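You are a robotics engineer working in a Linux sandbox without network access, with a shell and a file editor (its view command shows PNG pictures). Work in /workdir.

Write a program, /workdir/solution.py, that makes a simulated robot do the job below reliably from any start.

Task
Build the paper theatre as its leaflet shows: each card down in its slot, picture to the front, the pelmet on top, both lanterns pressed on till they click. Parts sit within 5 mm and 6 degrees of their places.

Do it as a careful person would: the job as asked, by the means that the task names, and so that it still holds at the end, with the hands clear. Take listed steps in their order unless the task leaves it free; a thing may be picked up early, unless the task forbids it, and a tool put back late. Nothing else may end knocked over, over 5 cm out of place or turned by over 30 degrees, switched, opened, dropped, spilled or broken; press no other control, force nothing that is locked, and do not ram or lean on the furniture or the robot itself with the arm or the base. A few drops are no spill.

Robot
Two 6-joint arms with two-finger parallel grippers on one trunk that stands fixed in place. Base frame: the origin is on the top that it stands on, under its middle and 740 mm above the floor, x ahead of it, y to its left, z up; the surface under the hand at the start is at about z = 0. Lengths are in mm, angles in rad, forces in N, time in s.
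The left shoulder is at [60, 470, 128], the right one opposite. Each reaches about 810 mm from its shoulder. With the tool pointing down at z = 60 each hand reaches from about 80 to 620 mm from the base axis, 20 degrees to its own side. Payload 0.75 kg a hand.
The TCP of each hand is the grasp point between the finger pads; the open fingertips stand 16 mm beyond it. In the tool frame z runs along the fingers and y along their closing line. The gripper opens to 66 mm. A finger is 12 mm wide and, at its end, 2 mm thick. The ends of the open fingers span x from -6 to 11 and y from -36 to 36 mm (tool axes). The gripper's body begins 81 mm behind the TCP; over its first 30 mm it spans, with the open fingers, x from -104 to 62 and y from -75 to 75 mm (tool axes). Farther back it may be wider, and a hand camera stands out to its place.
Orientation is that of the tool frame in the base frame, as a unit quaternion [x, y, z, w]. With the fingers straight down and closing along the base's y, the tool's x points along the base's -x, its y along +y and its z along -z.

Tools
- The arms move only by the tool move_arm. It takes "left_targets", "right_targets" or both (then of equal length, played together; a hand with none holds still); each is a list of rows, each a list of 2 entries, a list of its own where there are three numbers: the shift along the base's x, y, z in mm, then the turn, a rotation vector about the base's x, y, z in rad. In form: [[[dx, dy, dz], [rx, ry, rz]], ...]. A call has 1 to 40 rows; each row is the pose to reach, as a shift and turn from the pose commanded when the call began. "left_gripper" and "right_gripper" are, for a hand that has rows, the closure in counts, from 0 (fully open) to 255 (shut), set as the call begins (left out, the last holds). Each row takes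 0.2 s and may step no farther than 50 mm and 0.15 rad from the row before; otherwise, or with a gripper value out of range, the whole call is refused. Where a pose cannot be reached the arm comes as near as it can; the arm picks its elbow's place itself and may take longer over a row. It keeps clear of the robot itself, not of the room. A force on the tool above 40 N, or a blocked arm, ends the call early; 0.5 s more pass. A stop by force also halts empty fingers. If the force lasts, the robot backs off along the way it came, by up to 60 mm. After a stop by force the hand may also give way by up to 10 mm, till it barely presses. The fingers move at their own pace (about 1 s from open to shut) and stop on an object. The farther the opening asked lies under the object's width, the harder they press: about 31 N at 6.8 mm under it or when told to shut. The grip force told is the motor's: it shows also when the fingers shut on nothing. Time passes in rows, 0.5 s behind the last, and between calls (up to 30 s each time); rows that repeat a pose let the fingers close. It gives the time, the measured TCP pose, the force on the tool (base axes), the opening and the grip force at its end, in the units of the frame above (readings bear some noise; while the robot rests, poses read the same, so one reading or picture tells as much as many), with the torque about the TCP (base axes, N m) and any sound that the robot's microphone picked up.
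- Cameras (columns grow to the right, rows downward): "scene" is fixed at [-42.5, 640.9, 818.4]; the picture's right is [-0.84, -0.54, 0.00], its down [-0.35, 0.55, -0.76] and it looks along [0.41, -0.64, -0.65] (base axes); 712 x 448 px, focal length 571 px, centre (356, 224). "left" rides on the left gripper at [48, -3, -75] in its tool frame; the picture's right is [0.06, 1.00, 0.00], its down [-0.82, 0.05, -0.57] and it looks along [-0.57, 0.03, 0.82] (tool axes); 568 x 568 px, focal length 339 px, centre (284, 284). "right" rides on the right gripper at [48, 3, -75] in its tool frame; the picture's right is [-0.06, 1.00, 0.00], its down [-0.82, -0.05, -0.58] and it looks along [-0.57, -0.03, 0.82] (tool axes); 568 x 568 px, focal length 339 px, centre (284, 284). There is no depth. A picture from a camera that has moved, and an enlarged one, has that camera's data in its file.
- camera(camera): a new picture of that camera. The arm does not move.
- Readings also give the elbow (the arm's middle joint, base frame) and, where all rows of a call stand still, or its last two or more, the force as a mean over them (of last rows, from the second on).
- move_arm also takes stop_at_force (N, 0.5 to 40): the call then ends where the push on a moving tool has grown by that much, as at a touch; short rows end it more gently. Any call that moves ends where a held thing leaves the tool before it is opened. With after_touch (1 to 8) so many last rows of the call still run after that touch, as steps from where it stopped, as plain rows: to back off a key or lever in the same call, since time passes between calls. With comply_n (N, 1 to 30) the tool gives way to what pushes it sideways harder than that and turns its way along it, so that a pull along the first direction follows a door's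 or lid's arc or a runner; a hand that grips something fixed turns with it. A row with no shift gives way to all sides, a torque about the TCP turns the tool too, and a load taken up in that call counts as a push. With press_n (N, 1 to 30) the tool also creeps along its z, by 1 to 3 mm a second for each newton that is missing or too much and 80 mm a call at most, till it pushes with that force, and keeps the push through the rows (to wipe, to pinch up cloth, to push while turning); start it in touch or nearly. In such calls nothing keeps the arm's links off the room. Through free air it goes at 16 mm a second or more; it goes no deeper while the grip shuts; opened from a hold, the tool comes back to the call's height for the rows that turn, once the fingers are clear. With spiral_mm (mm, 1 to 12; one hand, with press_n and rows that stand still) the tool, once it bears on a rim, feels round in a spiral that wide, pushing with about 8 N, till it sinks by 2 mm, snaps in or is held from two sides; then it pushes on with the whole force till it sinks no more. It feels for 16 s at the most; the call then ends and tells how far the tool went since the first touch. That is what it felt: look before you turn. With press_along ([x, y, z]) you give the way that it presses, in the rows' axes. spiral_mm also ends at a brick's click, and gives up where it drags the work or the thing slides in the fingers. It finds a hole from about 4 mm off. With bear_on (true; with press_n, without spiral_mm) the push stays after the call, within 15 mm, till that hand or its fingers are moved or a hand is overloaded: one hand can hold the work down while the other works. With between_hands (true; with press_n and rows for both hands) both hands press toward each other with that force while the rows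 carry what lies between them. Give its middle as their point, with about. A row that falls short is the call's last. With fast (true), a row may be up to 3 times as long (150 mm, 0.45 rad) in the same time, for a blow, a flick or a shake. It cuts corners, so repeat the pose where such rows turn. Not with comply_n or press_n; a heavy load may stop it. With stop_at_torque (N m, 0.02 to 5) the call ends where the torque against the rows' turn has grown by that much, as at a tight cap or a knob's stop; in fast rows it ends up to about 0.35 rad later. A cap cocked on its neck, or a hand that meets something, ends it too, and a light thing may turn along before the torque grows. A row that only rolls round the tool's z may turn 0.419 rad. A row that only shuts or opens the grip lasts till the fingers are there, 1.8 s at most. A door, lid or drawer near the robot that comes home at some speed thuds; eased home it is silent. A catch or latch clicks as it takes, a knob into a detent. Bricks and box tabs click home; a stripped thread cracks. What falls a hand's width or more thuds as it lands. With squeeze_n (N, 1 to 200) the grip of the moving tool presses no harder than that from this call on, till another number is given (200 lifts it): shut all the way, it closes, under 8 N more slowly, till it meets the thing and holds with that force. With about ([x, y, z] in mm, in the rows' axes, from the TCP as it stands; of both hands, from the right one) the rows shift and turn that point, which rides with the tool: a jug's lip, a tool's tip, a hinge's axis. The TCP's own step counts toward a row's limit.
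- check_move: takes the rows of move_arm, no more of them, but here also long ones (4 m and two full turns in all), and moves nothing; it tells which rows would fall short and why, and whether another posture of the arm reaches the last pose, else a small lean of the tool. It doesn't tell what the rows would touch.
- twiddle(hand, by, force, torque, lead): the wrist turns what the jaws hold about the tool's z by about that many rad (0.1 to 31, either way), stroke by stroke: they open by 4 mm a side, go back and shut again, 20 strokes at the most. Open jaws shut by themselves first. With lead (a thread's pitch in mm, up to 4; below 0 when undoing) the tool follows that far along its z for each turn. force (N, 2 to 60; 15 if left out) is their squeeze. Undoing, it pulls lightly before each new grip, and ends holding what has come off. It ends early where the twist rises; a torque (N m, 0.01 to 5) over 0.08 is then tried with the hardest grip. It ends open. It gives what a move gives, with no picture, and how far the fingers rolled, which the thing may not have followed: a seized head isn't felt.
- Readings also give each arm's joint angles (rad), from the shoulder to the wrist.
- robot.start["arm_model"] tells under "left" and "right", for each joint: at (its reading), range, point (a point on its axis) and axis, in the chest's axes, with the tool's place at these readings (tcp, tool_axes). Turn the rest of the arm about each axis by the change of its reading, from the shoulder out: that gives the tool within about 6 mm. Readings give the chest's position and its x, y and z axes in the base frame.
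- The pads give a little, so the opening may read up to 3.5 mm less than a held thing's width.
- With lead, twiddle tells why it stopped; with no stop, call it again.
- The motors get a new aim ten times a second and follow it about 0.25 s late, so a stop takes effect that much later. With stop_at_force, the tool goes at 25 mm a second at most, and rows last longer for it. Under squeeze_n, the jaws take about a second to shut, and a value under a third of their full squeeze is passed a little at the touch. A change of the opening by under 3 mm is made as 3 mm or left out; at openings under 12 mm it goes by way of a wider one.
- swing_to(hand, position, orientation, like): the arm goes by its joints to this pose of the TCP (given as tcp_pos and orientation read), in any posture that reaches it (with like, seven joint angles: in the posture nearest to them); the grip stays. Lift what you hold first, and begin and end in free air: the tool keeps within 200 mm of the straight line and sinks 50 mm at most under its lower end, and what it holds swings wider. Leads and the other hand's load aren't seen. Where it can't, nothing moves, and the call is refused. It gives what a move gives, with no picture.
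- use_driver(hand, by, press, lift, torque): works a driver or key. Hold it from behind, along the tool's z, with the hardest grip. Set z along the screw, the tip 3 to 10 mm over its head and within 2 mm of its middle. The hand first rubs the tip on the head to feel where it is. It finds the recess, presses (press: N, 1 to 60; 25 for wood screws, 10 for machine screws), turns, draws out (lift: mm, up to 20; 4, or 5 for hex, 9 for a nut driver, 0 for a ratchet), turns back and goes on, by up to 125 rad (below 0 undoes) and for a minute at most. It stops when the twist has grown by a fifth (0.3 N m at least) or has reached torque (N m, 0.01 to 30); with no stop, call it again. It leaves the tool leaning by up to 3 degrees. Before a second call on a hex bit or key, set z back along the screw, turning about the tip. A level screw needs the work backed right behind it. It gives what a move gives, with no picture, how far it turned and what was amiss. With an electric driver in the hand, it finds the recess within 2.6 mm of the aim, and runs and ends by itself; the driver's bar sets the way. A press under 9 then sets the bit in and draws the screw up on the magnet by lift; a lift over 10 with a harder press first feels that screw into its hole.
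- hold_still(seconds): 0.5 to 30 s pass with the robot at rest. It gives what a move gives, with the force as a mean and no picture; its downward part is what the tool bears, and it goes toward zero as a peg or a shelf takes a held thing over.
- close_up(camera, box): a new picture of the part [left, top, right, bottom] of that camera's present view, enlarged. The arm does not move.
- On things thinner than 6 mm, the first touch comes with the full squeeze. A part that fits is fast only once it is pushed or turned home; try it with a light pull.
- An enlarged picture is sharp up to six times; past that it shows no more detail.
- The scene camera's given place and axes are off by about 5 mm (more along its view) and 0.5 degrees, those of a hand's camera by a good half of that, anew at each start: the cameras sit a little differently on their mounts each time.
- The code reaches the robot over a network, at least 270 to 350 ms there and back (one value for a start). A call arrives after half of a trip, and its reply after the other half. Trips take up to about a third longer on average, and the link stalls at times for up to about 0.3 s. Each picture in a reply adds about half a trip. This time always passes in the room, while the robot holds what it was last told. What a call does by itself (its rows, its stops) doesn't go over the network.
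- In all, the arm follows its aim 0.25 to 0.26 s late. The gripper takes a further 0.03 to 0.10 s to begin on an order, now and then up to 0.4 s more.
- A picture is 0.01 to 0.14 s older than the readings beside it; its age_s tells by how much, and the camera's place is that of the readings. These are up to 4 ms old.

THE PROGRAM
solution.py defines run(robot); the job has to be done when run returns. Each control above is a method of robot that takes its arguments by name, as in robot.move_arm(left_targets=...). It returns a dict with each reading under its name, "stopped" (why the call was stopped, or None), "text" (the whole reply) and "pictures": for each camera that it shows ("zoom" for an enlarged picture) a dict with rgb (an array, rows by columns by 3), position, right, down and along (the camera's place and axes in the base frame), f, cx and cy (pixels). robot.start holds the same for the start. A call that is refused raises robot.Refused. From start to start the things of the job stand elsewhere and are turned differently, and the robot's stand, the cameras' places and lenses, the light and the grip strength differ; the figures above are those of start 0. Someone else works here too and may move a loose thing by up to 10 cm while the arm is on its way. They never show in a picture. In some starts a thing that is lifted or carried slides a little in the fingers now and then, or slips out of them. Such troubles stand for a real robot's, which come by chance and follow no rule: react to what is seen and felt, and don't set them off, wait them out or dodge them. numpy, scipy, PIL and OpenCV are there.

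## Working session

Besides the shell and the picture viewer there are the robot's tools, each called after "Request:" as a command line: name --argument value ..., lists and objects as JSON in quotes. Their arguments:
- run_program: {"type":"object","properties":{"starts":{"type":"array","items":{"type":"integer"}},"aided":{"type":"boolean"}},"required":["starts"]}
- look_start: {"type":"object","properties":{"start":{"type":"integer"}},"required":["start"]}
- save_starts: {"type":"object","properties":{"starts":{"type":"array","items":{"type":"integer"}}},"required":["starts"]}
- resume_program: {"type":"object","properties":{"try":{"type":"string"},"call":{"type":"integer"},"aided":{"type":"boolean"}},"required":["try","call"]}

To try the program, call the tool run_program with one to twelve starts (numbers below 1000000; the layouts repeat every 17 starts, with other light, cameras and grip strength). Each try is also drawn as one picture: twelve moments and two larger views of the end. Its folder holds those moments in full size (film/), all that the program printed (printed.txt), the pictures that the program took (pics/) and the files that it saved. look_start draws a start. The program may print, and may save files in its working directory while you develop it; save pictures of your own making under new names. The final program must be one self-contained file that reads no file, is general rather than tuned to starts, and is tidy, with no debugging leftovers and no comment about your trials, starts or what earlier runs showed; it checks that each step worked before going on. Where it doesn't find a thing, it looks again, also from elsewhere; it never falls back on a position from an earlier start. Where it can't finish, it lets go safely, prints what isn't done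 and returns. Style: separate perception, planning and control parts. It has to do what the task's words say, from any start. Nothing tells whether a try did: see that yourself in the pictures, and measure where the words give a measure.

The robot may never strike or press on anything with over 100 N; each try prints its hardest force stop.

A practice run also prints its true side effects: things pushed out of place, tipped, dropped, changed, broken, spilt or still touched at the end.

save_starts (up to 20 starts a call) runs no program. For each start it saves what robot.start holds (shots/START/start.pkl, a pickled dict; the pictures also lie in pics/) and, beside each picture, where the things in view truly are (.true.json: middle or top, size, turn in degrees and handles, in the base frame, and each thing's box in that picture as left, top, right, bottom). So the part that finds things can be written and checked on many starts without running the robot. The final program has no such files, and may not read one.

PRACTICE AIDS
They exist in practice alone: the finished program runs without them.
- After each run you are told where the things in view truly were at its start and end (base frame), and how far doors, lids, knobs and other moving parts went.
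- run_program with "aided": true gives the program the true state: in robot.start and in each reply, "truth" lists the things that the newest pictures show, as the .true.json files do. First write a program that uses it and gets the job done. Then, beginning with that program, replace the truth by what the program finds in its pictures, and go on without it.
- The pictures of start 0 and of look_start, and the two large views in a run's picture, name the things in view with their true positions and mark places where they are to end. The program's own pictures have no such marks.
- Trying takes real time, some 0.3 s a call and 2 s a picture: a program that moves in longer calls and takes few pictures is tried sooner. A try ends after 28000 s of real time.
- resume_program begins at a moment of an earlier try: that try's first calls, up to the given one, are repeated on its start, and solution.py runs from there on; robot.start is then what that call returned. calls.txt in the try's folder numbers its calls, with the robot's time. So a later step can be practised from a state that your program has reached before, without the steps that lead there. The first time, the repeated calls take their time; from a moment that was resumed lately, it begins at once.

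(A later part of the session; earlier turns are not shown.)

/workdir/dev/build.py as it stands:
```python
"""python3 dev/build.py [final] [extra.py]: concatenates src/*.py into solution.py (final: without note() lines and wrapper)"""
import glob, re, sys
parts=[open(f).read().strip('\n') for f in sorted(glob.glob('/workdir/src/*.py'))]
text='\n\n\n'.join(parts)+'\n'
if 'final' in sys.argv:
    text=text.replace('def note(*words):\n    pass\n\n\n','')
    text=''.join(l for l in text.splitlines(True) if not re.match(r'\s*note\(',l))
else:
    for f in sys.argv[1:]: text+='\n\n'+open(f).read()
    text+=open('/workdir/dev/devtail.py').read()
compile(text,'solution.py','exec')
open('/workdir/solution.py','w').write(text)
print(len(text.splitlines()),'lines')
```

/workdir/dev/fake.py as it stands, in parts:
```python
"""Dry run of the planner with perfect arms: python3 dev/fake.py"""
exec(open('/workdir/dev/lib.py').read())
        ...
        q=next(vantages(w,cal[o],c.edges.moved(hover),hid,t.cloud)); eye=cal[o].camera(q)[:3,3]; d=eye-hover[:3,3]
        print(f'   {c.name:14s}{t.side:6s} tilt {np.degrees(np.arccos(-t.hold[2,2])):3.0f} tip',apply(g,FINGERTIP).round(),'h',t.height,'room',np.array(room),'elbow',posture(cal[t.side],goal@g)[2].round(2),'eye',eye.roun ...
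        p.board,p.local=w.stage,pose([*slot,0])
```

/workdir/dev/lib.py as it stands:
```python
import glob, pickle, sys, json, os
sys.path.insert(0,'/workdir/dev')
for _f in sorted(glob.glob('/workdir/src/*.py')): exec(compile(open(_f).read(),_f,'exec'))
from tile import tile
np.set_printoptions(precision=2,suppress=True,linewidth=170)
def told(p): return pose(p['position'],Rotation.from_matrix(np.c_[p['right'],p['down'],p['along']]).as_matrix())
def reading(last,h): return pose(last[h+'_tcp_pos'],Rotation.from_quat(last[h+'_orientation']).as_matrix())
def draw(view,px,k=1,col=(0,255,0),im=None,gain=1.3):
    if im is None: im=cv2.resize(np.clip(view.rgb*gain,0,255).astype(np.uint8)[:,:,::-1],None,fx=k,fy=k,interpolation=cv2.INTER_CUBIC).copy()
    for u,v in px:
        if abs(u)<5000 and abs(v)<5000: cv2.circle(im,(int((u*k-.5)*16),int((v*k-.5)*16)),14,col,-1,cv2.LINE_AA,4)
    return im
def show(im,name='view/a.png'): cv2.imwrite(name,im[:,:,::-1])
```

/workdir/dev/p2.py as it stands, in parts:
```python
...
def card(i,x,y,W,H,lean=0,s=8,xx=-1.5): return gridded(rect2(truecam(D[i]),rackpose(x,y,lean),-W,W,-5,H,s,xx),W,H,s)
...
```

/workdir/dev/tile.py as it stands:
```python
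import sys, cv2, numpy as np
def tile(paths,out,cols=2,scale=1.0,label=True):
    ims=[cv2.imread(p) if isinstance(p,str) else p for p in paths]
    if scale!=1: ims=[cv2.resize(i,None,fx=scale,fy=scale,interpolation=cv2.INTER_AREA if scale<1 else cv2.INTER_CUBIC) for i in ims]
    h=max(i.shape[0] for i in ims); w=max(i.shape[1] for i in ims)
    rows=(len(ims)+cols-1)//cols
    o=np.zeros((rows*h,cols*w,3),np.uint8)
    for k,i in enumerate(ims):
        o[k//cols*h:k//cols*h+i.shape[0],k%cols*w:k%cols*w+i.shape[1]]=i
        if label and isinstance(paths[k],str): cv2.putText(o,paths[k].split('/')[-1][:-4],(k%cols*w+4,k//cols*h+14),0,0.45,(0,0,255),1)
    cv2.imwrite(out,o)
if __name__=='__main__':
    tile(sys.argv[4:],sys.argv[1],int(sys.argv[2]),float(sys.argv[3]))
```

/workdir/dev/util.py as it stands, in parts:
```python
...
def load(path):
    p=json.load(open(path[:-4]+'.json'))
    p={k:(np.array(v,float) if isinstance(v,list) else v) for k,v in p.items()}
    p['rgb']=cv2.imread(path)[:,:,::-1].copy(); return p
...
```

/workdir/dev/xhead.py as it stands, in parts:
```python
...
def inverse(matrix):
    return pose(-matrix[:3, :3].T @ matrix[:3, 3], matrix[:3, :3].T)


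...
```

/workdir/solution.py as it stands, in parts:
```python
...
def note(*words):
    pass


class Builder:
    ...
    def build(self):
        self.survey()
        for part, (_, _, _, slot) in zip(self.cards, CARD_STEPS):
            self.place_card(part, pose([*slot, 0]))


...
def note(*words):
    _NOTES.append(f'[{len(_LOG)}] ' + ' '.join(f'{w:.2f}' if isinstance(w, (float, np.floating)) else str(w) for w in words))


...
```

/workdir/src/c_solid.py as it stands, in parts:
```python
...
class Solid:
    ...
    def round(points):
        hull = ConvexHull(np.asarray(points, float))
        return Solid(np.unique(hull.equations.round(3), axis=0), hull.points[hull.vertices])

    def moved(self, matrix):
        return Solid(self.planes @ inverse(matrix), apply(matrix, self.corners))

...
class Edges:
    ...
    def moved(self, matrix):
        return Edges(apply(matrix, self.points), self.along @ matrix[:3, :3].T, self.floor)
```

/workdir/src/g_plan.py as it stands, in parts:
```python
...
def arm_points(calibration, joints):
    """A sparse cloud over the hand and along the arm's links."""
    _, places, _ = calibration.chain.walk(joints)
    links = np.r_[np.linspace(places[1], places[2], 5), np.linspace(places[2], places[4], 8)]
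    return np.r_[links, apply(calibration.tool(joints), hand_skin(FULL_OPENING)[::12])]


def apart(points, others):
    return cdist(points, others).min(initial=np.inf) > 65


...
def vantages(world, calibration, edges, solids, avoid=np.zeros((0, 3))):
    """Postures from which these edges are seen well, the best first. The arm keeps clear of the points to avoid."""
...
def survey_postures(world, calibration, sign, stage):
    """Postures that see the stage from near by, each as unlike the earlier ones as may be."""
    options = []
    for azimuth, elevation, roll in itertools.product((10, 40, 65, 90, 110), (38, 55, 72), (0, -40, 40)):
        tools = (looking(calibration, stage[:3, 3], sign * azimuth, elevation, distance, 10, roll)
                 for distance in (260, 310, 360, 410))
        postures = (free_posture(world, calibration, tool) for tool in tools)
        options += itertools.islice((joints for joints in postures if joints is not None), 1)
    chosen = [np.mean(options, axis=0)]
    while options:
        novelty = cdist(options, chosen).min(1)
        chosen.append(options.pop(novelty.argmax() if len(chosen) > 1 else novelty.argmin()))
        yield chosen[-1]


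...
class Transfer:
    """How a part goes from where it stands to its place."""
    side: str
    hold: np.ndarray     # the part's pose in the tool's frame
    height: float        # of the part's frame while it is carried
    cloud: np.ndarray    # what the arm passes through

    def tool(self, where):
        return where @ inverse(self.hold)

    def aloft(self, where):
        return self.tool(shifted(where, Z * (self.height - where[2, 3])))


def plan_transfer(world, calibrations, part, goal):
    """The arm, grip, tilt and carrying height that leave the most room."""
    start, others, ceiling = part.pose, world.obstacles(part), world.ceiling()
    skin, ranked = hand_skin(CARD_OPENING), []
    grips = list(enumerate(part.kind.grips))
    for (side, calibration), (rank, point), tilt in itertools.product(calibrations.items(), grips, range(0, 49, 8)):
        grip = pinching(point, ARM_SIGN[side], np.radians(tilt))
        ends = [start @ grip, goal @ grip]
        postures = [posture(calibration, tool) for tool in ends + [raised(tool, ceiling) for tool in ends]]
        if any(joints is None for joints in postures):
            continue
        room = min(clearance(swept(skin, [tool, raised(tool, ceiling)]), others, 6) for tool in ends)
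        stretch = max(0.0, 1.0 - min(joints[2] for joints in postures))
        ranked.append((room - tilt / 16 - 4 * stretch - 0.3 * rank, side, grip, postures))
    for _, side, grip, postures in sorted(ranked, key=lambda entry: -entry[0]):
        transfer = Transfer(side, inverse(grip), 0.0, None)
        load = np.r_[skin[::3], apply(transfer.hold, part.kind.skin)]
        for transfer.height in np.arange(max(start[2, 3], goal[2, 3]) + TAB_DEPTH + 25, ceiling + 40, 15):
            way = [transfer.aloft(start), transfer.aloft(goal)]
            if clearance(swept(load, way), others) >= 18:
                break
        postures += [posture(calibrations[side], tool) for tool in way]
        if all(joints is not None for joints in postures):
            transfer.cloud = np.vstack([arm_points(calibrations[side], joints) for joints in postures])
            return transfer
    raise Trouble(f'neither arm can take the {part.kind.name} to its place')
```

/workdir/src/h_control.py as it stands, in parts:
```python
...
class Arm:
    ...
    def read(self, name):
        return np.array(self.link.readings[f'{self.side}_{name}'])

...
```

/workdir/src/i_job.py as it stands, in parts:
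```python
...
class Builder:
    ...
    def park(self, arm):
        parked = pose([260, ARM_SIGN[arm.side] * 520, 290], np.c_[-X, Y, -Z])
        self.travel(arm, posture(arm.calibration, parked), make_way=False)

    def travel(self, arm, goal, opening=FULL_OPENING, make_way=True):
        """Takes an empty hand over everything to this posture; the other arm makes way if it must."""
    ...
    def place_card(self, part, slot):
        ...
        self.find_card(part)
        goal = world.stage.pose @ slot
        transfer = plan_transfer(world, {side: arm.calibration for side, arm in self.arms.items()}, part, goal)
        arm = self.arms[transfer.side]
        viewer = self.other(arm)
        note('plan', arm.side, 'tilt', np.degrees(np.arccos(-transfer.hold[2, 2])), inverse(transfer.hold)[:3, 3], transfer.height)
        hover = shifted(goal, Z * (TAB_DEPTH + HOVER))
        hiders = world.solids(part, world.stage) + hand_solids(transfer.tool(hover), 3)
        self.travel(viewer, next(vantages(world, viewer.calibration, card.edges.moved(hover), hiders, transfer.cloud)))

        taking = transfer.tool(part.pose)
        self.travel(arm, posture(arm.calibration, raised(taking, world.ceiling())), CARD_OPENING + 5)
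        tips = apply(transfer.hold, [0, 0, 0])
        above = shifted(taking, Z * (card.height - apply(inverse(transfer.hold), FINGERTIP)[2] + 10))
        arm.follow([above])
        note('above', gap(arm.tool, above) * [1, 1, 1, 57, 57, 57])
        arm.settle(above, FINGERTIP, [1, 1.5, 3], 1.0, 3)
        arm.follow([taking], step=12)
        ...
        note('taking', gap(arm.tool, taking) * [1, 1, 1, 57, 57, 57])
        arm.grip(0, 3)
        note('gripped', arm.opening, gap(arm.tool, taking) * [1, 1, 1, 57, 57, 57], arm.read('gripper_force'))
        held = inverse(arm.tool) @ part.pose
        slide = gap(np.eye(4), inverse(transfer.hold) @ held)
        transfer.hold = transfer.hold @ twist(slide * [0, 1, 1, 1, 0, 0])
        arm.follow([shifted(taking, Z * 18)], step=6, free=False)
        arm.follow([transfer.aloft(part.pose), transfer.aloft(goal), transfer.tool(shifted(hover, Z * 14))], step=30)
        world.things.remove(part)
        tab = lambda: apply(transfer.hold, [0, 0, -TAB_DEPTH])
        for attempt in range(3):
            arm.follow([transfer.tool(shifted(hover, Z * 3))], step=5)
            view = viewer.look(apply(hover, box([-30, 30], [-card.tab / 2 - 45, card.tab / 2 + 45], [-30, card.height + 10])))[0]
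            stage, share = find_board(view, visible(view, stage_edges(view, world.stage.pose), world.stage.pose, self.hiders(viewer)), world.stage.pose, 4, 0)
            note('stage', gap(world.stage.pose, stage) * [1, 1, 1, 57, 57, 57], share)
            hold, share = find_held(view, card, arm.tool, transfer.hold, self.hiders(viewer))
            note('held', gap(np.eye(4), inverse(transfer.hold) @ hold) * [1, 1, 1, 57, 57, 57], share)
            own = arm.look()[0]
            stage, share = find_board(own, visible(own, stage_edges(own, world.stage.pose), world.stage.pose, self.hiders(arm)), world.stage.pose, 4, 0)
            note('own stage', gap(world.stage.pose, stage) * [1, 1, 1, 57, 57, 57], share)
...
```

```bash
cd /workdir && python3 - <<'E'
s=open('src/g_plan.py').read()
s=s.replace("itertools.product((10, 40, 65, 90, 110), (38, 55, 72), (0, -40, 40))","itertools.product((20, 45, 65, 80, 95, 110), (33, 43, 55, 70), (0, -40, 40))")
s=s.replace("for distance in (260, 310, 360, 410))","for distance in (260, 300, 340, 390, 440))")
s=s.replace("""    cloud: np.ndarray    # what the arm passes through
""","""    taking: np.ndarray = None    # clouds of where the arm passes as it takes the part, and as it places it
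    placing: np.ndarray = None
""")
s=s.replace("Transfer(side, inverse(grip), 0.0, None)","Transfer(side, inverse(grip), 0.0)")
s=s.replace("""            transfer.cloud = np.vstack([arm_points(calibrations[side], joints) for joints in postures])
""","""            clouds = [arm_points(calibrations[side], joints) for joints in postures]
            transfer.taking, transfer.placing = np.vstack(clouds[::2]), np.vstack(clouds[1::2])
""")
open('src/g_plan.py','w').write(s)
s=open('src/i_job.py').read()
s=s.replace("""        self.travel(viewer, next(vantages(world, viewer.calibration, card.edges.moved(hover), hiders, transfer.cloud)))
""","""        vantage = next(vantages(world, viewer.calibration, card.edges.moved(hover), hiders, transfer.placing))
        if apart(arm_points(viewer.calibration, vantage), transfer.taking):
            self.travel(viewer, vantage)
        elif not apart(arm_points(viewer.calibration, viewer.joints), np.r_[transfer.taking, transfer.placing]):
            self.park(viewer)
""")
s=s.replace("""        world.things.remove(part)
""","""        world.things.remove(part)
        if np.abs(viewer.joints - vantage).max() > 0.1:
            self.travel(viewer, vantage, make_way=False)
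""")
open('src/i_job.py','w').write(s)
s=open('dev/fake.py').read()
s=s.replace("t.cloud","t.placing").replace("'%.1f %.1f'%(t1","apart(arm_points(cal[o],q),t.taking),'%.1f %.1f'%(t1")
open('dev/fake.py','w').write(s)
E
python3 dev/fake.py
```

```text
(299, -160)
   left 19 [0.25 0.35 0.53 0.27 0.38 0.8 ] [340, 299, 440, 340, 300, 439, 390]
   right 65 [1.01 0.41 0.34 0.4  0.36 1.48] [300, 439, 439, 299, 440, 439, 300]
   flower bed    right  tilt  16 tip [  0. -24.   7.] h 59.0 room [5.62 5.62] elbow 2.21 eye [122.  46. 215.] az 56 seen 0.81 False 0.7 1.2
   goose         right  tilt   8 tip [ 0. -8. 30.] h 59.0 room [25.   12.18] elbow 1.89 eye [101.  32. 232.] az 42 seen 0.75 False 0.2 1.2
   owl           right  tilt  48 tip [ 0.  0. 32.] h 119.0 room [11.56 11.62] elbow 2.41 eye [138. -52. 201.] az 42 seen 0.85 False 0.2 1.0
   cake          right  tilt  24 tip [ 0.  0. 38.] h 104.0 room [25.    2.46] elbow 2.06 eye [ 91. -44. 347.] az 28 seen 0.56 False 0.2 1.2
   hills         right  tilt  24 tip [  0. -42.  30.] h 89.0 room [ 5.85 19.04] elbow 2.1 eye [ 139. -111.  288.] az 14 seen 0.81 False 0.9 0.7
   fir tree      right  tilt   0 tip [ 0.  0. 72.] h 149.0 room [25.   18.45] elbow 1.52 eye [125.  56. 256.] az 42 seen 0.82 True 0.3 1.3
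   fir tree      right  tilt   0 tip [ 0.  0. 72.] h 179.0 room [22.38 23.45] elbow 1.87 eye [125. -44. 256.] az 42 seen 0.63 True 0.3 1.9
   blossom tree  right  tilt   0 tip [ 0.  0. 74.] h 164.0 room [25.    6.61] elbow 1.5 eye [101.  76. 252.] az 42 seen 0.86 True 0.5 1.3
   blossom tree  right  tilt   0 tip [ 0.  0. 80.] h 119.0 room [25.    7.17] elbow 1.97 eye [101. -64. 252.] az 42 seen 0.89 True 0.6 1.3
   night sky     right  tilt  48 tip [ 0.  0. 98.] h 59.0 room [25.   18.56] elbow 2.05 eye [161. -56. 187.] az 28 seen 0.49 True 0.7 0.3
   left curtain  right  tilt   0 tip [  0.  -5. 102.] h 164.0 room [25. 25.] elbow 1.51 eye [ 54.  81. 374.] az 40 seen 0.83 True 0.3 1.1
   right curtain right  tilt   0 tip [  0.   5. 102.] h 149.0 room [25. 25.] elbow 2.05 eye [120.  87. 238.] az 70 seen 0.84 True 0.3 1.6
(249, -60)
   left 28 [0.35 0.38 0.53 0.33 0.38 0.84] [300, 299, 439, 339, 390, 259, 390]
   right 62 [0.73 0.32 0.29 0.47 0.26 1.55] [299, 439, 439, 299, 439, 340, 339]
   flower bed    left   tilt   8 tip [ 0. 24.  7.] h 59.0 room [6.3 6.3] elbow 1.3 eye [  -8. -177.  215.] az -28 seen 0.87 True 0.7 0.3
   goose         left   tilt  16 tip [ 0. -8. 30.] h 59.0 room [25.   12.18] elbow 1.36 eye [  16. -151.  232.] az -28 seen 0.78 True 0.3 0.3
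   owl           left   tilt  24 tip [ 0. -0. 32.] h 119.0 room [25.    9.96] elbow 1.29 eye [  16. -202.  235.] az -28 seen 0.74 True 0.3 0.3
   cake          left   tilt  16 tip [ 0. -0. 38.] h 104.0 room [25.   5.8] elbow 1.19 eye [  19. -120.  347.] az -14 seen 0.63 True 0.3 0.3
   hills         left   tilt   8 tip [ 0. 60. 34.] h 59.0 room [10.5 25. ] elbow 1.3 eye [ 108. -153.  199.] az -28 seen 0.82 True 1.0 0.3
   fir tree      right  tilt   0 tip [ 0.  0. 72.] h 149.0 room [25.   18.45] elbow 1.16 eye [ 75. 156. 256.] az 42 seen 0.82 True 0.3 0.8
   fir tree      right  tilt   0 tip [ 0.  0. 72.] h 179.0 room [22.38 23.45] elbow 1.65 eye [ 91. 140. 422.] az 56 seen 0.80 True 0.3 1.8
   blossom tree  right  tilt   8 tip [ 0.  0. 80.] h 164.0 room [25.    4.87] elbow 1.27 eye [ 52. 176. 360.] az 42 seen 0.87 True 0.5 1.0
   blossom tree  right  tilt   0 tip [ 0.  0. 80.] h 119.0 room [25.    7.17] elbow 1.76 eye [ 64. 124. 291.] az 56 seen 0.87 True 0.5 1.3
   night sky     left   tilt  16 tip [ 0. 45. 98.] h 59.0 room [25.   24.54] elbow 1.18 eye [  67. -120.  372.] az -14 seen 0.62 True 0.7 0.3
   left curtain  right  tilt   8 tip [  0.  -5. 102.] h 164.0 room [25. 25.] elbow 1.26 eye [ 48. 221. 267.] az 55 seen 0.83 True 0.3 0.8
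   right curtain right  tilt   0 tip [  0.   5. 102.] h 149.0 room [25. 25.] elbow 1.82 eye [ 70. 187. 238.] az 70 seen 0.84 True 0.3 1.1
(249, -160)
   left 16 [0.28 0.32 0.45 0.27 0.33 0.61] [340, 300, 439, 439, 300, 390, 439]
   right 59 [0.83 0.24 0.24 0.42 0.27 1.67] [299, 339, 439, 340, 439, 299, 299]
   flower bed    right  tilt  16 tip [0. 0. 7.] h 59.0 room [5.62 5.62] elbow 2.24 eye [ 94. 162. 186.] az 70 seen 0.72 False 0.7 1.0
   goose         right  tilt   0 tip [ 0. -8. 30.] h 59.0 room [25.  12.3] elbow 1.9 eye [ 96.  71. 232.] az 56 seen 0.75 False 0.2 1.3
   owl           right  tilt  40 tip [ 0.  0. 32.] h 119.0 room [12.22 12.18] elbow 2.49 eye [ 86. -51. 290.] az 42 seen 0.83 False 0.3 0.9
   cake          right  tilt  16 tip [ 0.  0. 38.] h 104.0 room [25.    4.74] elbow 2.1 eye [120.  46. 240.] az 56 seen 0.63 False 0.2 1.2
   hills         right  tilt  24 tip [  0. -42.  30.] h 89.0 room [ 5.85 19.04] elbow 2.25 eye [106. -66. 288.] az 28 seen 0.79 False 0.9 0.8
   fir tree      right  tilt   0 tip [ 0.  0. 72.] h 149.0 room [25.   18.45] elbow 1.65 eye [ 88. 144. 295.] az 56 seen 0.81 True 0.3 1.5
   fir tree      right  tilt   0 tip [ 0.  0. 72.] h 179.0 room [22.38 23.45] elbow 1.99 eye [ 91.  40. 422.] az 56 seen 0.80 True 0.3 1.8
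   blossom tree  right  tilt   0 tip [ 0.  0. 74.] h 164.0 room [25.    6.61] elbow 1.61 eye [ 52.  76. 360.] az 42 seen 0.84 True 0.5 1.0
   blossom tree  right  tilt   0 tip [ 0.  0. 80.] h 119.0 room [25.    7.17] elbow 2.08 eye [ 97. -25. 360.] az 56 seen 0.85 True 0.5 1.4
   night sky     right  tilt  24 tip [  0. -45.  98.] h 59.0 room [25.   24.54] elbow 2.06 eye [158. -26. 320.] az 42 seen 0.80 False 0.6 0.6
   left curtain  right  tilt   0 tip [  0.  -5. 102.] h 164.0 room [25. 25.] elbow 1.6 eye [ 92. 177. 211.] az 69 seen 0.81 True 0.3 1.1
   right curtain right  tilt   0 tip [  0.   5. 102.] h 149.0 room [25. 25.] elbow 2.14 eye [ 85.  48. 433.] az 70 seen 0.80 True 0.3 1.3
```

```bash
cd /workdir
python3 dev/build.py
```

```text
1262 lines
```

Request:
run_program --starts '[12]'

```text
start 12: the program ran to its end; ended at 40 s after 13 calls; force stops 0; side effects: none; picture: runs/009_start12/film.png
truly, at the start (base frame, mm): flower bed card middle [234.0, 128.0, 21.0], turned -90.0 degrees; goose card middle [284.0, 58.0, 37.0], turned -90.0 degrees; owl card middle [284.0, 198.0, 40.0], turned -90.0 degrees; cake card middle [284.0, 128.0, 45.0], turned -90.0 degrees; hills card middle [339.0, 128.0, 37.0], turned -90.0 degrees; night sky card middle [406.0, 128.0, 69.0], turned -90.0 degrees; blossom tree card middle [337.0, -278.0, 57.0], turned -90.0 degrees; blossom tree card middle [341.0, -418.0, 57.0], turned -90.0 degrees; fir tree card middle [337.0, -348.0, 60.0], turned -90.0 degrees; fir tree card middle [402.0, -423.0, 60.0], turned -90.0 degrees; curtain card middle [402.0, -351.0, 71.0], turned -90.0 degrees; curtain card middle [406.0, -265.0, 71.0], turned -90.0 degrees; red pelmet middle [284.0, -348.0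, 25.0], turned -90.0 degrees; yellow lantern middle [244.0, -270.0, 27.0], turned -101.0 degrees; yellow lantern middle [244.0, -376.0, 27.0], turned -86.0 degrees; spacer strip middle [362.0, 450.0, 15.0], turned -90.0 degrees
truly, at the end (base frame, mm): flower bed card middle [234.0, 128.0, 21.0], turned -90.0 degrees; goose card middle [284.0, 58.0, 37.0], turned -90.0 degrees; owl card middle [284.0, 198.0, 40.0], turned -90.0 degrees; cake card middle [284.0, 128.0, 45.0], turned -90.0 degrees; hills card middle [339.0, 128.0, 37.0], turned -90.0 degrees; night sky card middle [406.0, 128.0, 69.0], turned -90.0 degrees; blossom tree card middle [337.0, -278.0, 57.0], turned -90.0 degrees; blossom tree card middle [341.0, -418.0, 57.0], turned -90.0 degrees; fir tree card middle [337.0, -348.0, 60.0], turned -90.0 degrees; fir tree card middle [402.0, -423.0, 60.0], turned -90.0 degrees; curtain card middle [402.0, -351.0, 71.0], turned -90.0 degrees; curtain card middle [406.0, -265.0, 71.0], turned -90.0 degrees; red pelmet middle [284.0, -348.0, 25.0], turned -90.0 degrees; yellow lantern middle [244.0, -270.0, 27.0], turned -101.0 degrees; yellow lantern middle [244.0, -376.0, 27.0], turned -86.0 degrees; album back cover middle [252.0, 550.0, 27.0], turned -90.0 degrees
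Traceback (most recent call last):
  File "solution.py", line 1257, in run
    _run(_Recorder(robot))
    ~~~~^^^^^^^^^^^^^^^^^^
  File "solution.py", line 1220, in run
    Builder(robot).build()
    ~~~~~~~~~~~~~~~~~~~~^^
  File "solution.py", line 1214, in build
    self.survey()
    ~~~~~~~~~~~^^
  File "solution.py", line 1092, in survey
    stage = self.calibrate(right, rough)
  File "solution.py", line 1073, in calibrate
    self.travel(arm, goal)
    ~~~~~~~~~~~^^^^^^^^^^^
  File "solution.py", line 1056, in travel
    raise Trouble(f'the {arm.side} arm was stopped on its way: {reply["stopped"]}')
<run_path>.Trouble: the right arm was stopped on its way: stopped in row 6 (right hand): the arm was blocked; the commanded pose is now the measured one
```

```bash
cd /workdir && cat runs/009_start12/notes.txt; cat > dev/lg.py <<'E'
import pickle,sys,numpy as np
st,L=pickle.load(open(sys.argv[1]+'/log.pkl','rb'))
for i in map(int,sys.argv[2:]):
    n,k,r=L[i-1]; print(i,n,{a:(np.array(b).reshape(-1,6).round(2) if 'targets' in a else b) for a,b in k.items()}); print(r['text'][:1500])
E
python3 dev/lg.py runs/009_start12 13
```

```text
[1] travel left [-0.24 -0.48  1.82 -0.    1.8  -0.25] off [-10.78  -8.9   -7.45   2.56   6.67  -6.17] None
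[2] travel right [ 1.12 -0.01  1.2   0.05  2.03  0.46] off [ 4.63 14.06 -6.63 -1.52  4.92  6.24] None
[4] travel right [ 0.75 -0.15  1.84  0.11  1.32 -0.73] off [-10.   -15.72  15.05  15.81  -3.12 -11.1 ] None
[5] calibrate right [ 294.67 -101.8    22.  ] [0.01]
[6] travel right [ 1.46 -0.49  2.23 -0.34  0.96  1.76] off [ 23.06  -2.57  -8.82 -32.97  16.25  30.55] None
[7] calibrate right [ 296.13 -100.6    22.  ] [0.16 0.14]
[9] travel right [-0.14 -0.06  1.82  0.7   1.46 -2.78] off [-14.65  29.6  -16.9   10.77  10.    -7.31] None
[10] calibrate right [ 296.14 -101.     22.  ] [0.93 1.16 0.88]
[11] travel right [ 2.18 -0.76  2.37 -0.68  1.7   0.74] off [ 12.58 -38.63  11.18   6.28 -16.27 -17.49] None
[12] calibrate right [ 295.92 -101.28   22.  ] [2.34 1.39 1.49 1.76]
[13] travel right [-0.27 -0.73  2.36  0.67  1.7  -0.89] off [ 2252.17   -32.37   -78.88 -1229.25    64.79  1409.72] stopped in row 6 (right hand): the arm was blocked; the commanded pose is now the measured one
13 move_arm {'right_targets': array([[-2.860e+00,  4.160e+00, -2.600e-01, -2.000e-02, -1.000e-02,
         0.000e+00],
       [-3.300e+00,  4.460e+00,  3.155e+01, -2.000e-02, -1.000e-02,
        -0.000e+00],
       [ 5.060e+00, -5.130e+00,  2.042e+01, -1.000e-01,  2.000e-02,
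        -5.000e-02],
       [ 1.132e+01, -1.404e+01,  1.365e+01, -1.600e-01,  7.000e-02,
        -1.000e-01],
       [ 1.606e+01, -2.279e+01,  7.410e+00, -2.200e-01,  1.200e-01,
        -1.400e-01],
       [ 1.939e+01, -3.114e+01,  1.720e+00, -2.600e-01,  1.800e-01,
        -1.800e-01],
       [ 2.148e+01, -3.886e+01, -3.400e+00, -3.000e-01,  2.400e-01,
        -2.200e-01],
       [ 2.252e+01, -4.575e+01, -7.940e+00, -3.300e-01,  3.100e-01,
        -2.600e-01],
       [ 2.273e+01, -5.166e+01, -1.189e+01, -3.500e-01,  3.800e-01,
        -2.900e-01],
       [ 2.236e+01, -5.650e+01, -1.523e+01, -3.600e-01,  4.500e-01,
        -3.200e-01],
       [ 2.167e+01, -6.020e+01, -1.796e+01, -3.600e-01,  5.300e-01,
        -3.500e-01],
       [ 2.092e+01, -6.275e+01, -2.006e+01, -3.500e-01,  6.000e-01,
        -3.700e-01],
       [ 2.038e+01, -6.419e+01, -2.153e+01, -3.300e-01,  6.800e-01,
        -3.900e-01],
       [ 2.029e+01, -6.461e+01, -2.237e+01, -2.900e-01,  7.500e-01,
        -4.100e-01],
       [ 2.088e+01, -6.414e+01, -2.257e+01, -2.500e-01,  8.100e-01,
        -4.300e-01],
       [ 2.235e+01, -6.296e+01, -2.215e+01, -2.000e-01,  8.800e-01,
        -4.400e-01],
       [ 2.487e+01, -6.128e+01, -2.109e+01, -1.400e-01,  9.300e-01,
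        -4.500e-01],
       [ 2.858e+01, -5.934e+01, -1.941e+01, -7.000e-02,  9.700e-01,
        -4.600e-01],
       [ 3.353e+01, -5.740e+01, -1.711e+01,  1.000e-02,  1.010e+00,
        -4.700e-01],
       [ 3.977e+01, -5.575e+01, -1.420e+01,  9.000e-02,  1.040e+00,
        -4.700e-01],
       [ 4.728e+01, -5.467e+01, -1.070e+01,  1.800e-01,  1.050e+00,
        -4.800e-01],
       [ 5.598e+01, -5.444e+01, -6.610e+00,  2.700e-01,  1.060e+00,
        -4.800e-01],
       [ 6.574e+01, -5.533e+01, -1.950e+00,  3.600e-01,  1.050e+00,
        -4.900e-01],
       [ 7.640e+01, -5.759e+01,  3.260e+00,  4.600e-01,  1.030e+00,
        -4.900e-01],
       [ 8.772e+01, -6.144e+01,  9.010e+00,  5.500e-01,  1.000e+00,
        -4.900e-01],
       [ 9.945e+01, -6.706e+01,  1.527e+01,  6.400e-01,  9.500e-01,
        -5.000e-01],
       [ 9.802e+01, -6.741e+01, -5.190e+00,  6.400e-01,  9.500e-01,
        -5.000e-01],
       [ 9.802e+01, -6.741e+01, -5.190e+00,  6.400e-01,  9.500e-01,
        -5.000e-01]]), 'right_gripper': 0}
clock: 40.2
left_tcp_pos: [255.3, 520.9, 293.3]
left_orientation: [-0.002, 1.0, -0.001, 0.004]
left_contact_force: [1.7, -0.1, 2.0]
left_moment: [-0.04, 0.23, 0.03]
left_gripper_width: 65.9
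left_gripper_force: 0.1
left_joint angles: [-0.257, -0.497, 0.0, 1.822, 0.003, 1.81, -0.253]
left_elbow: [-28.1, 447.0, 419.9]
right_tcp_pos: [113.2, -332.5, 233.2]
right_orientation: [-0.613, 0.739, -0.149, 0.238]
right_contact_force: [1.8, 2.7, -2.1]
right_moment: [-0.09, 0.07, 0.04]
right_gripper_width: 65.9
right_gripper_force: 0.0
right_joint angles: [1.981, -0.766, 0.0, 2.285, -0.557, 1.765, 0.525]
right_elbow: [126.2, -622.0, 384.9]
right joints allow a turn about the tool's z of: [2.443, -3.491]
the right upper arm leant on something, up to 20 N
chest position: [0.0, 0.0, 127.9]
chest axes: [[1.0, 0.0, 0.0], [0.0, 1.0, 0.0], [0.0, 0.0, 1.0]]
stops so far: 1
stopped in row 6 (right hand): the arm was blocked; the commanded pose is now the measured one
```

```bash
cd /workdir && python3 dev/tile.py view/a.png 4 0.55 $(for s in 0 1 2 3 4 5 6 7 8 9 10 11 12 13 14 16; do cp shots/$s/pics/000_scene.png /tmp/s$s.png; echo /tmp/s$s.png; done); python3 - <<'E'
import pickle,numpy as np
for s in range(17):
    st=pickle.load(open(f'/workdir/shots/{s}/start.pkl','rb')); print(s,*[np.round(st[k]).astype(int).tolist() for k in('left_tcp_pos','left_elbow','right_tcp_pos','right_elbow','chest position')])
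E
```

```text
0 [395, 470, 204] [99, 470, 431] [288, -388, 309] [17, -486, 430] [0, 0, 128]
1 [290, 1, 214] [167, 253, 315] [300, -380, 341] [40, -478, 433] [0, 0, 128]
2 [349, 62, 214] [181, 299, 351] [331, -257, 282] [100, -438, 430] [0, 0, 128]
3 [290, -2, 214] [169, 247, 307] [277, -394, 239] [-5, -493, 426] [0, 0, 128]
4 [395, 470, 204] [99, 470, 431] [292, -421, 321] [14, -480, 430] [0, 0, 128]
5 [352, 39, 214] [194, 272, 318] [319, -333, 332] [71, -464, 434] [0, 0, 128]
6 [396, 471, 270] [101, 470, 431] [323, -472, 275] [28, -470, 432] [0, 0, 128]
7 [352, 41, 214] [193, 275, 322] [285, -211, 307] [96, -429, 429] [0, 0, 128]
8 [290, 12, 214] [162, 267, 333] [288, -303, 285] [51, -477, 434] [0, 0, 128]
9 [396, 470, 205] [99, 470, 431] [276, -422, 336] [4, -483, 428] [0, 0, 128]
10 [396, 470, 252] [99, 470, 431] [364, -297, 256] [107, -443, 429] [0, 0, 128]
11 [397, 470, 279] [103, 470, 431] [345, -468, 284] [51, -470, 434] [0, 0, 128]
12 [396, 470, 270] [101, 470, 431] [385, -387, 274] [100, -460, 431] [0, 0, 128]
13 [395, 470, 204] [99, 470, 431] [328, -376, 336] [63, -469, 434] [0, 0, 128]
14 [397, 471, 279] [102, 470, 431] [333, -319, 281] [75, -461, 433] [0, 0, 128]
15 [290, -8, 215] [173, 236, 289] [379, -409, 262] [88, -465, 433] [0, 0, 128]
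16 [290, 9, 214] [163, 264, 329] [429, -371, 240] [142, -448, 422] [0, 0, 128]
```

View /workdir/view/a.png

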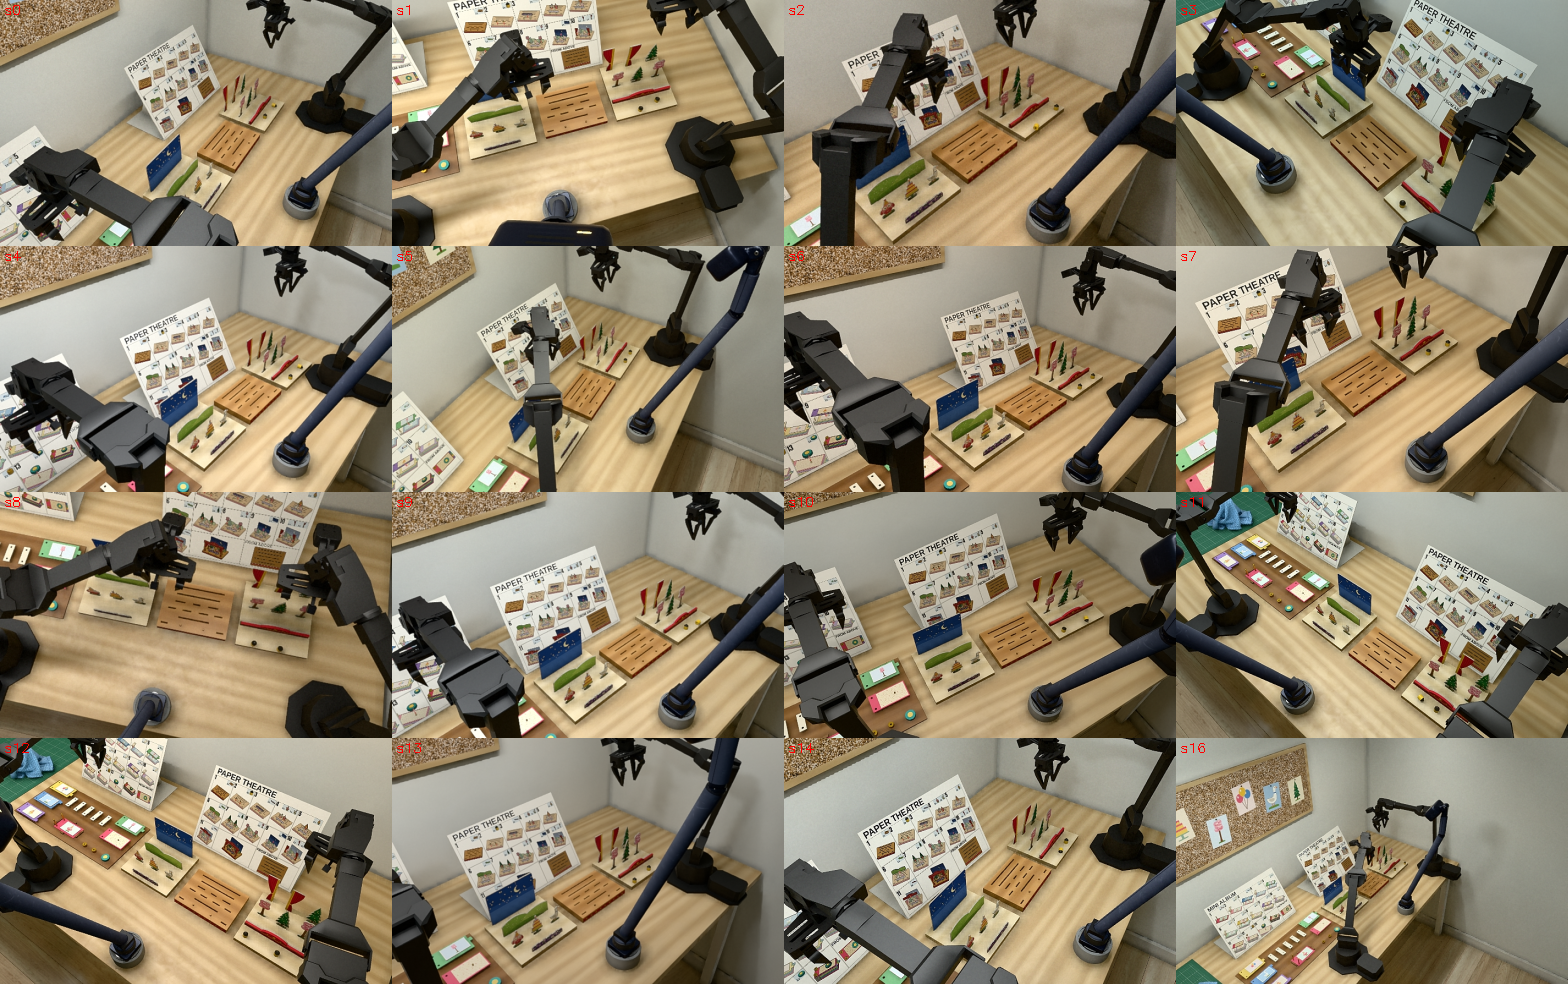

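```bash
cd /workdir && ls -la . src dev runs | head -100 && wc -l src/*.py
```

```text
.:
total 100
drwxr-xr-x  9 agent agent  4096 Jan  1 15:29 .
drwxr-xr-x 22 root  root   4096 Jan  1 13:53 ..
drwxr-xr-x  2 agent agent  4096 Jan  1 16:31 dev
drwxr-xr-x  2 agent agent  4096 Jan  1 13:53 pics
drwxr-xr-x 11 agent agent  4096 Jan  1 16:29 runs
drwxr-xr-x 19 agent agent  4096 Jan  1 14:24 shots
-rw-r--r--  1 agent agent 60031 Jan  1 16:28 solution.py
drwxr-xr-x  2 agent agent  4096 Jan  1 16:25 src
drwxr-xr-x  3 agent agent  4096 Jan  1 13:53 start0
drwxr-xr-x  2 agent agent  4096 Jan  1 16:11 view

dev:
total 41988
drwxr-xr-x 2 agent agent     4096 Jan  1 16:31 .
drwxr-xr-x 9 agent agent     4096 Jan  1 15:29 ..
-rw-r--r-- 1 agent agent     1703 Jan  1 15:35 an2.py
-rw-r--r-- 1 agent agent      717 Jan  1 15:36 an3.py
-rw-r--r-- 1 agent agent     1910 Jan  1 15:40 an4.py
-rw-r--r-- 1 agent agent      660 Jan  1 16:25 build.py
-rw-r--r-- 1 agent agent    72143 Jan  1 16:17 c1.pkl
-rw-r--r-- 1 agent agent     2196 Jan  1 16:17 c1.py
-rw-r--r-- 1 agent agent     1723 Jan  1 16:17 c2.py
-rw-r--r-- 1 agent agent     1158 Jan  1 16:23 c3.py
-rw-r--r-- 1 agent agent   163424 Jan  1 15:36 cal.pkl
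-rw-r--r-- 1 agent agent     2088 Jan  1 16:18 cal12.py
-rw-r--r-- 1 agent agent     1233 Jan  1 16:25 devtail.py
-rw-r--r-- 1 agent agent     1217 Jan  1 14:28 e1.py
-rw-r--r-- 1 agent agent     1303 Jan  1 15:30 e2.py
-rw-r--r-- 1 agent agent     1120 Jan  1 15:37 e3.py
-rw-r--r-- 1 agent agent     1773 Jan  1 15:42 e4.py
-rw-r--r-- 1 agent agent     1370 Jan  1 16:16 f1.py
-rw-r--r-- 1 agent agent     2494 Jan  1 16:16 f2.py
-rw-r--r-- 1 agent agent     1815 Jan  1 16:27 fake.py
-rw-r--r-- 1 agent agent 42598007 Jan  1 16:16 fing.pkl
-rw-r--r-- 1 agent agent     3058 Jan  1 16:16 fing2.pkl
-rw-r--r-- 1 agent agent     4277 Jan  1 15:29 fit0.py
-rw-r--r-- 1 agent agent      255 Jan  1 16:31 lg.py
-rw-r--r-- 1 agent agent      871 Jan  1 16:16 lib.py
-rw-r--r-- 1 agent agent      458 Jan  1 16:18 p1.py
-rw-r--r-- 1 agent agent      516 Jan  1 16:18 p2.py
-rw-r--r-- 1 agent agent     1097 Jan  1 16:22 p3.py
-rw-r--r-- 1 agent agent      918 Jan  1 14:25 sheet.py
-rw-r--r-- 1 agent agent      485 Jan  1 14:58 t1.py
-rw-r--r-- 1 agent agent      528 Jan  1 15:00 t2.py
-rw-r--r-- 1 agent agent      584 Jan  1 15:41 t3.py
-rw-r--r-- 1 agent agent      388 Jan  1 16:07 t4.py
-rw-r--r-- 1 agent agent     1043 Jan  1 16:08 t5.py
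-rw-r--r-- 1 agent agent     1856 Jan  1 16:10 t6.py
-rw-r--r-- 1 agent agent      781 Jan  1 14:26 tile.py
-rw-r--r-- 1 agent agent     1026 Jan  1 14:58 util.py
-rw-r--r-- 1 agent agent     2527 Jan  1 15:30 xarm.py
-rw-r--r-- 1 agent agent     2076 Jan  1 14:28 xbase.py
-rw-r--r-- 1 agent agent     6278 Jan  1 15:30 xhead.py

runs:
total 44
drwxr-xr-x 11 agent agent 4096 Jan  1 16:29 .
drwxr-xr-x  9 agent agent 4096 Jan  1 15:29 ..
drwxr-xr-x  3 agent agent 4096 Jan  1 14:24 002_start1
drwxr-xr-x  4 agent agent 4096 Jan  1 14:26 003_start12
drwxr-xr-x  4 agent agent 4096 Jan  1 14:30 004_start12
drwxr-xr-x  4 agent agent 4096 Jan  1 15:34 005_start10
drwxr-xr-x  4 agent agent 4096 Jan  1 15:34 005_start12
drwxr-xr-x  4 agent agent 4096 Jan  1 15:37 006_start12
drwxr-xr-x  4 agent agent 4096 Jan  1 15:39 007_start12
drwxr-xr-x  4 agent agent 4096 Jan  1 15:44 008_start12
drwxr-xr-x  4 agent agent 4096 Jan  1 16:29 009_start12

src:
total 80
drwxr-xr-x 2 agent agent  4096 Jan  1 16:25 .
drwxr-xr-x 9 agent agent  4096 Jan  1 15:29 ..
-rw-r--r-- 1 agent agent   335 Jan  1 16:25 0_head.py
-rw-r--r-- 1 agent agent  1699 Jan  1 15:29 a_geometry.py
-rw-r--r-- 1 agent agent  1969 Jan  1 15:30 b_chain.py
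-rw-r--r-- 1 agent agent  3199 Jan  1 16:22 c_solid.py
-rw-r--r-- 1 agent agent  7302 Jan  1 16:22 d_kit.py
-rw-r--r-- 1 agent agent  7806 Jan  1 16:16 e_vision.py
-rw-r--r-- 1 agent agent  6792 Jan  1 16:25 f_percept.py
-rw-r--r-- 1 agent agent 11191 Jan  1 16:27 g_plan.py
-rw-r--r-- 1 agent agent  6891 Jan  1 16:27 h_control.py
-rw-r--r-- 1 agent agent 11596 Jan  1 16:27 i_job.py
   10 src/0_head.py
   56 src/a_geometry.py
   41 src/b_chain.py
   74 src/c_solid.py
  150 src/d_kit.py
  148 src/e_vision.py
  139 src/f_percept.py
  223 src/g_plan.py
  143 src/h_control.py
  218 src/i_job.py
 1202 total
```

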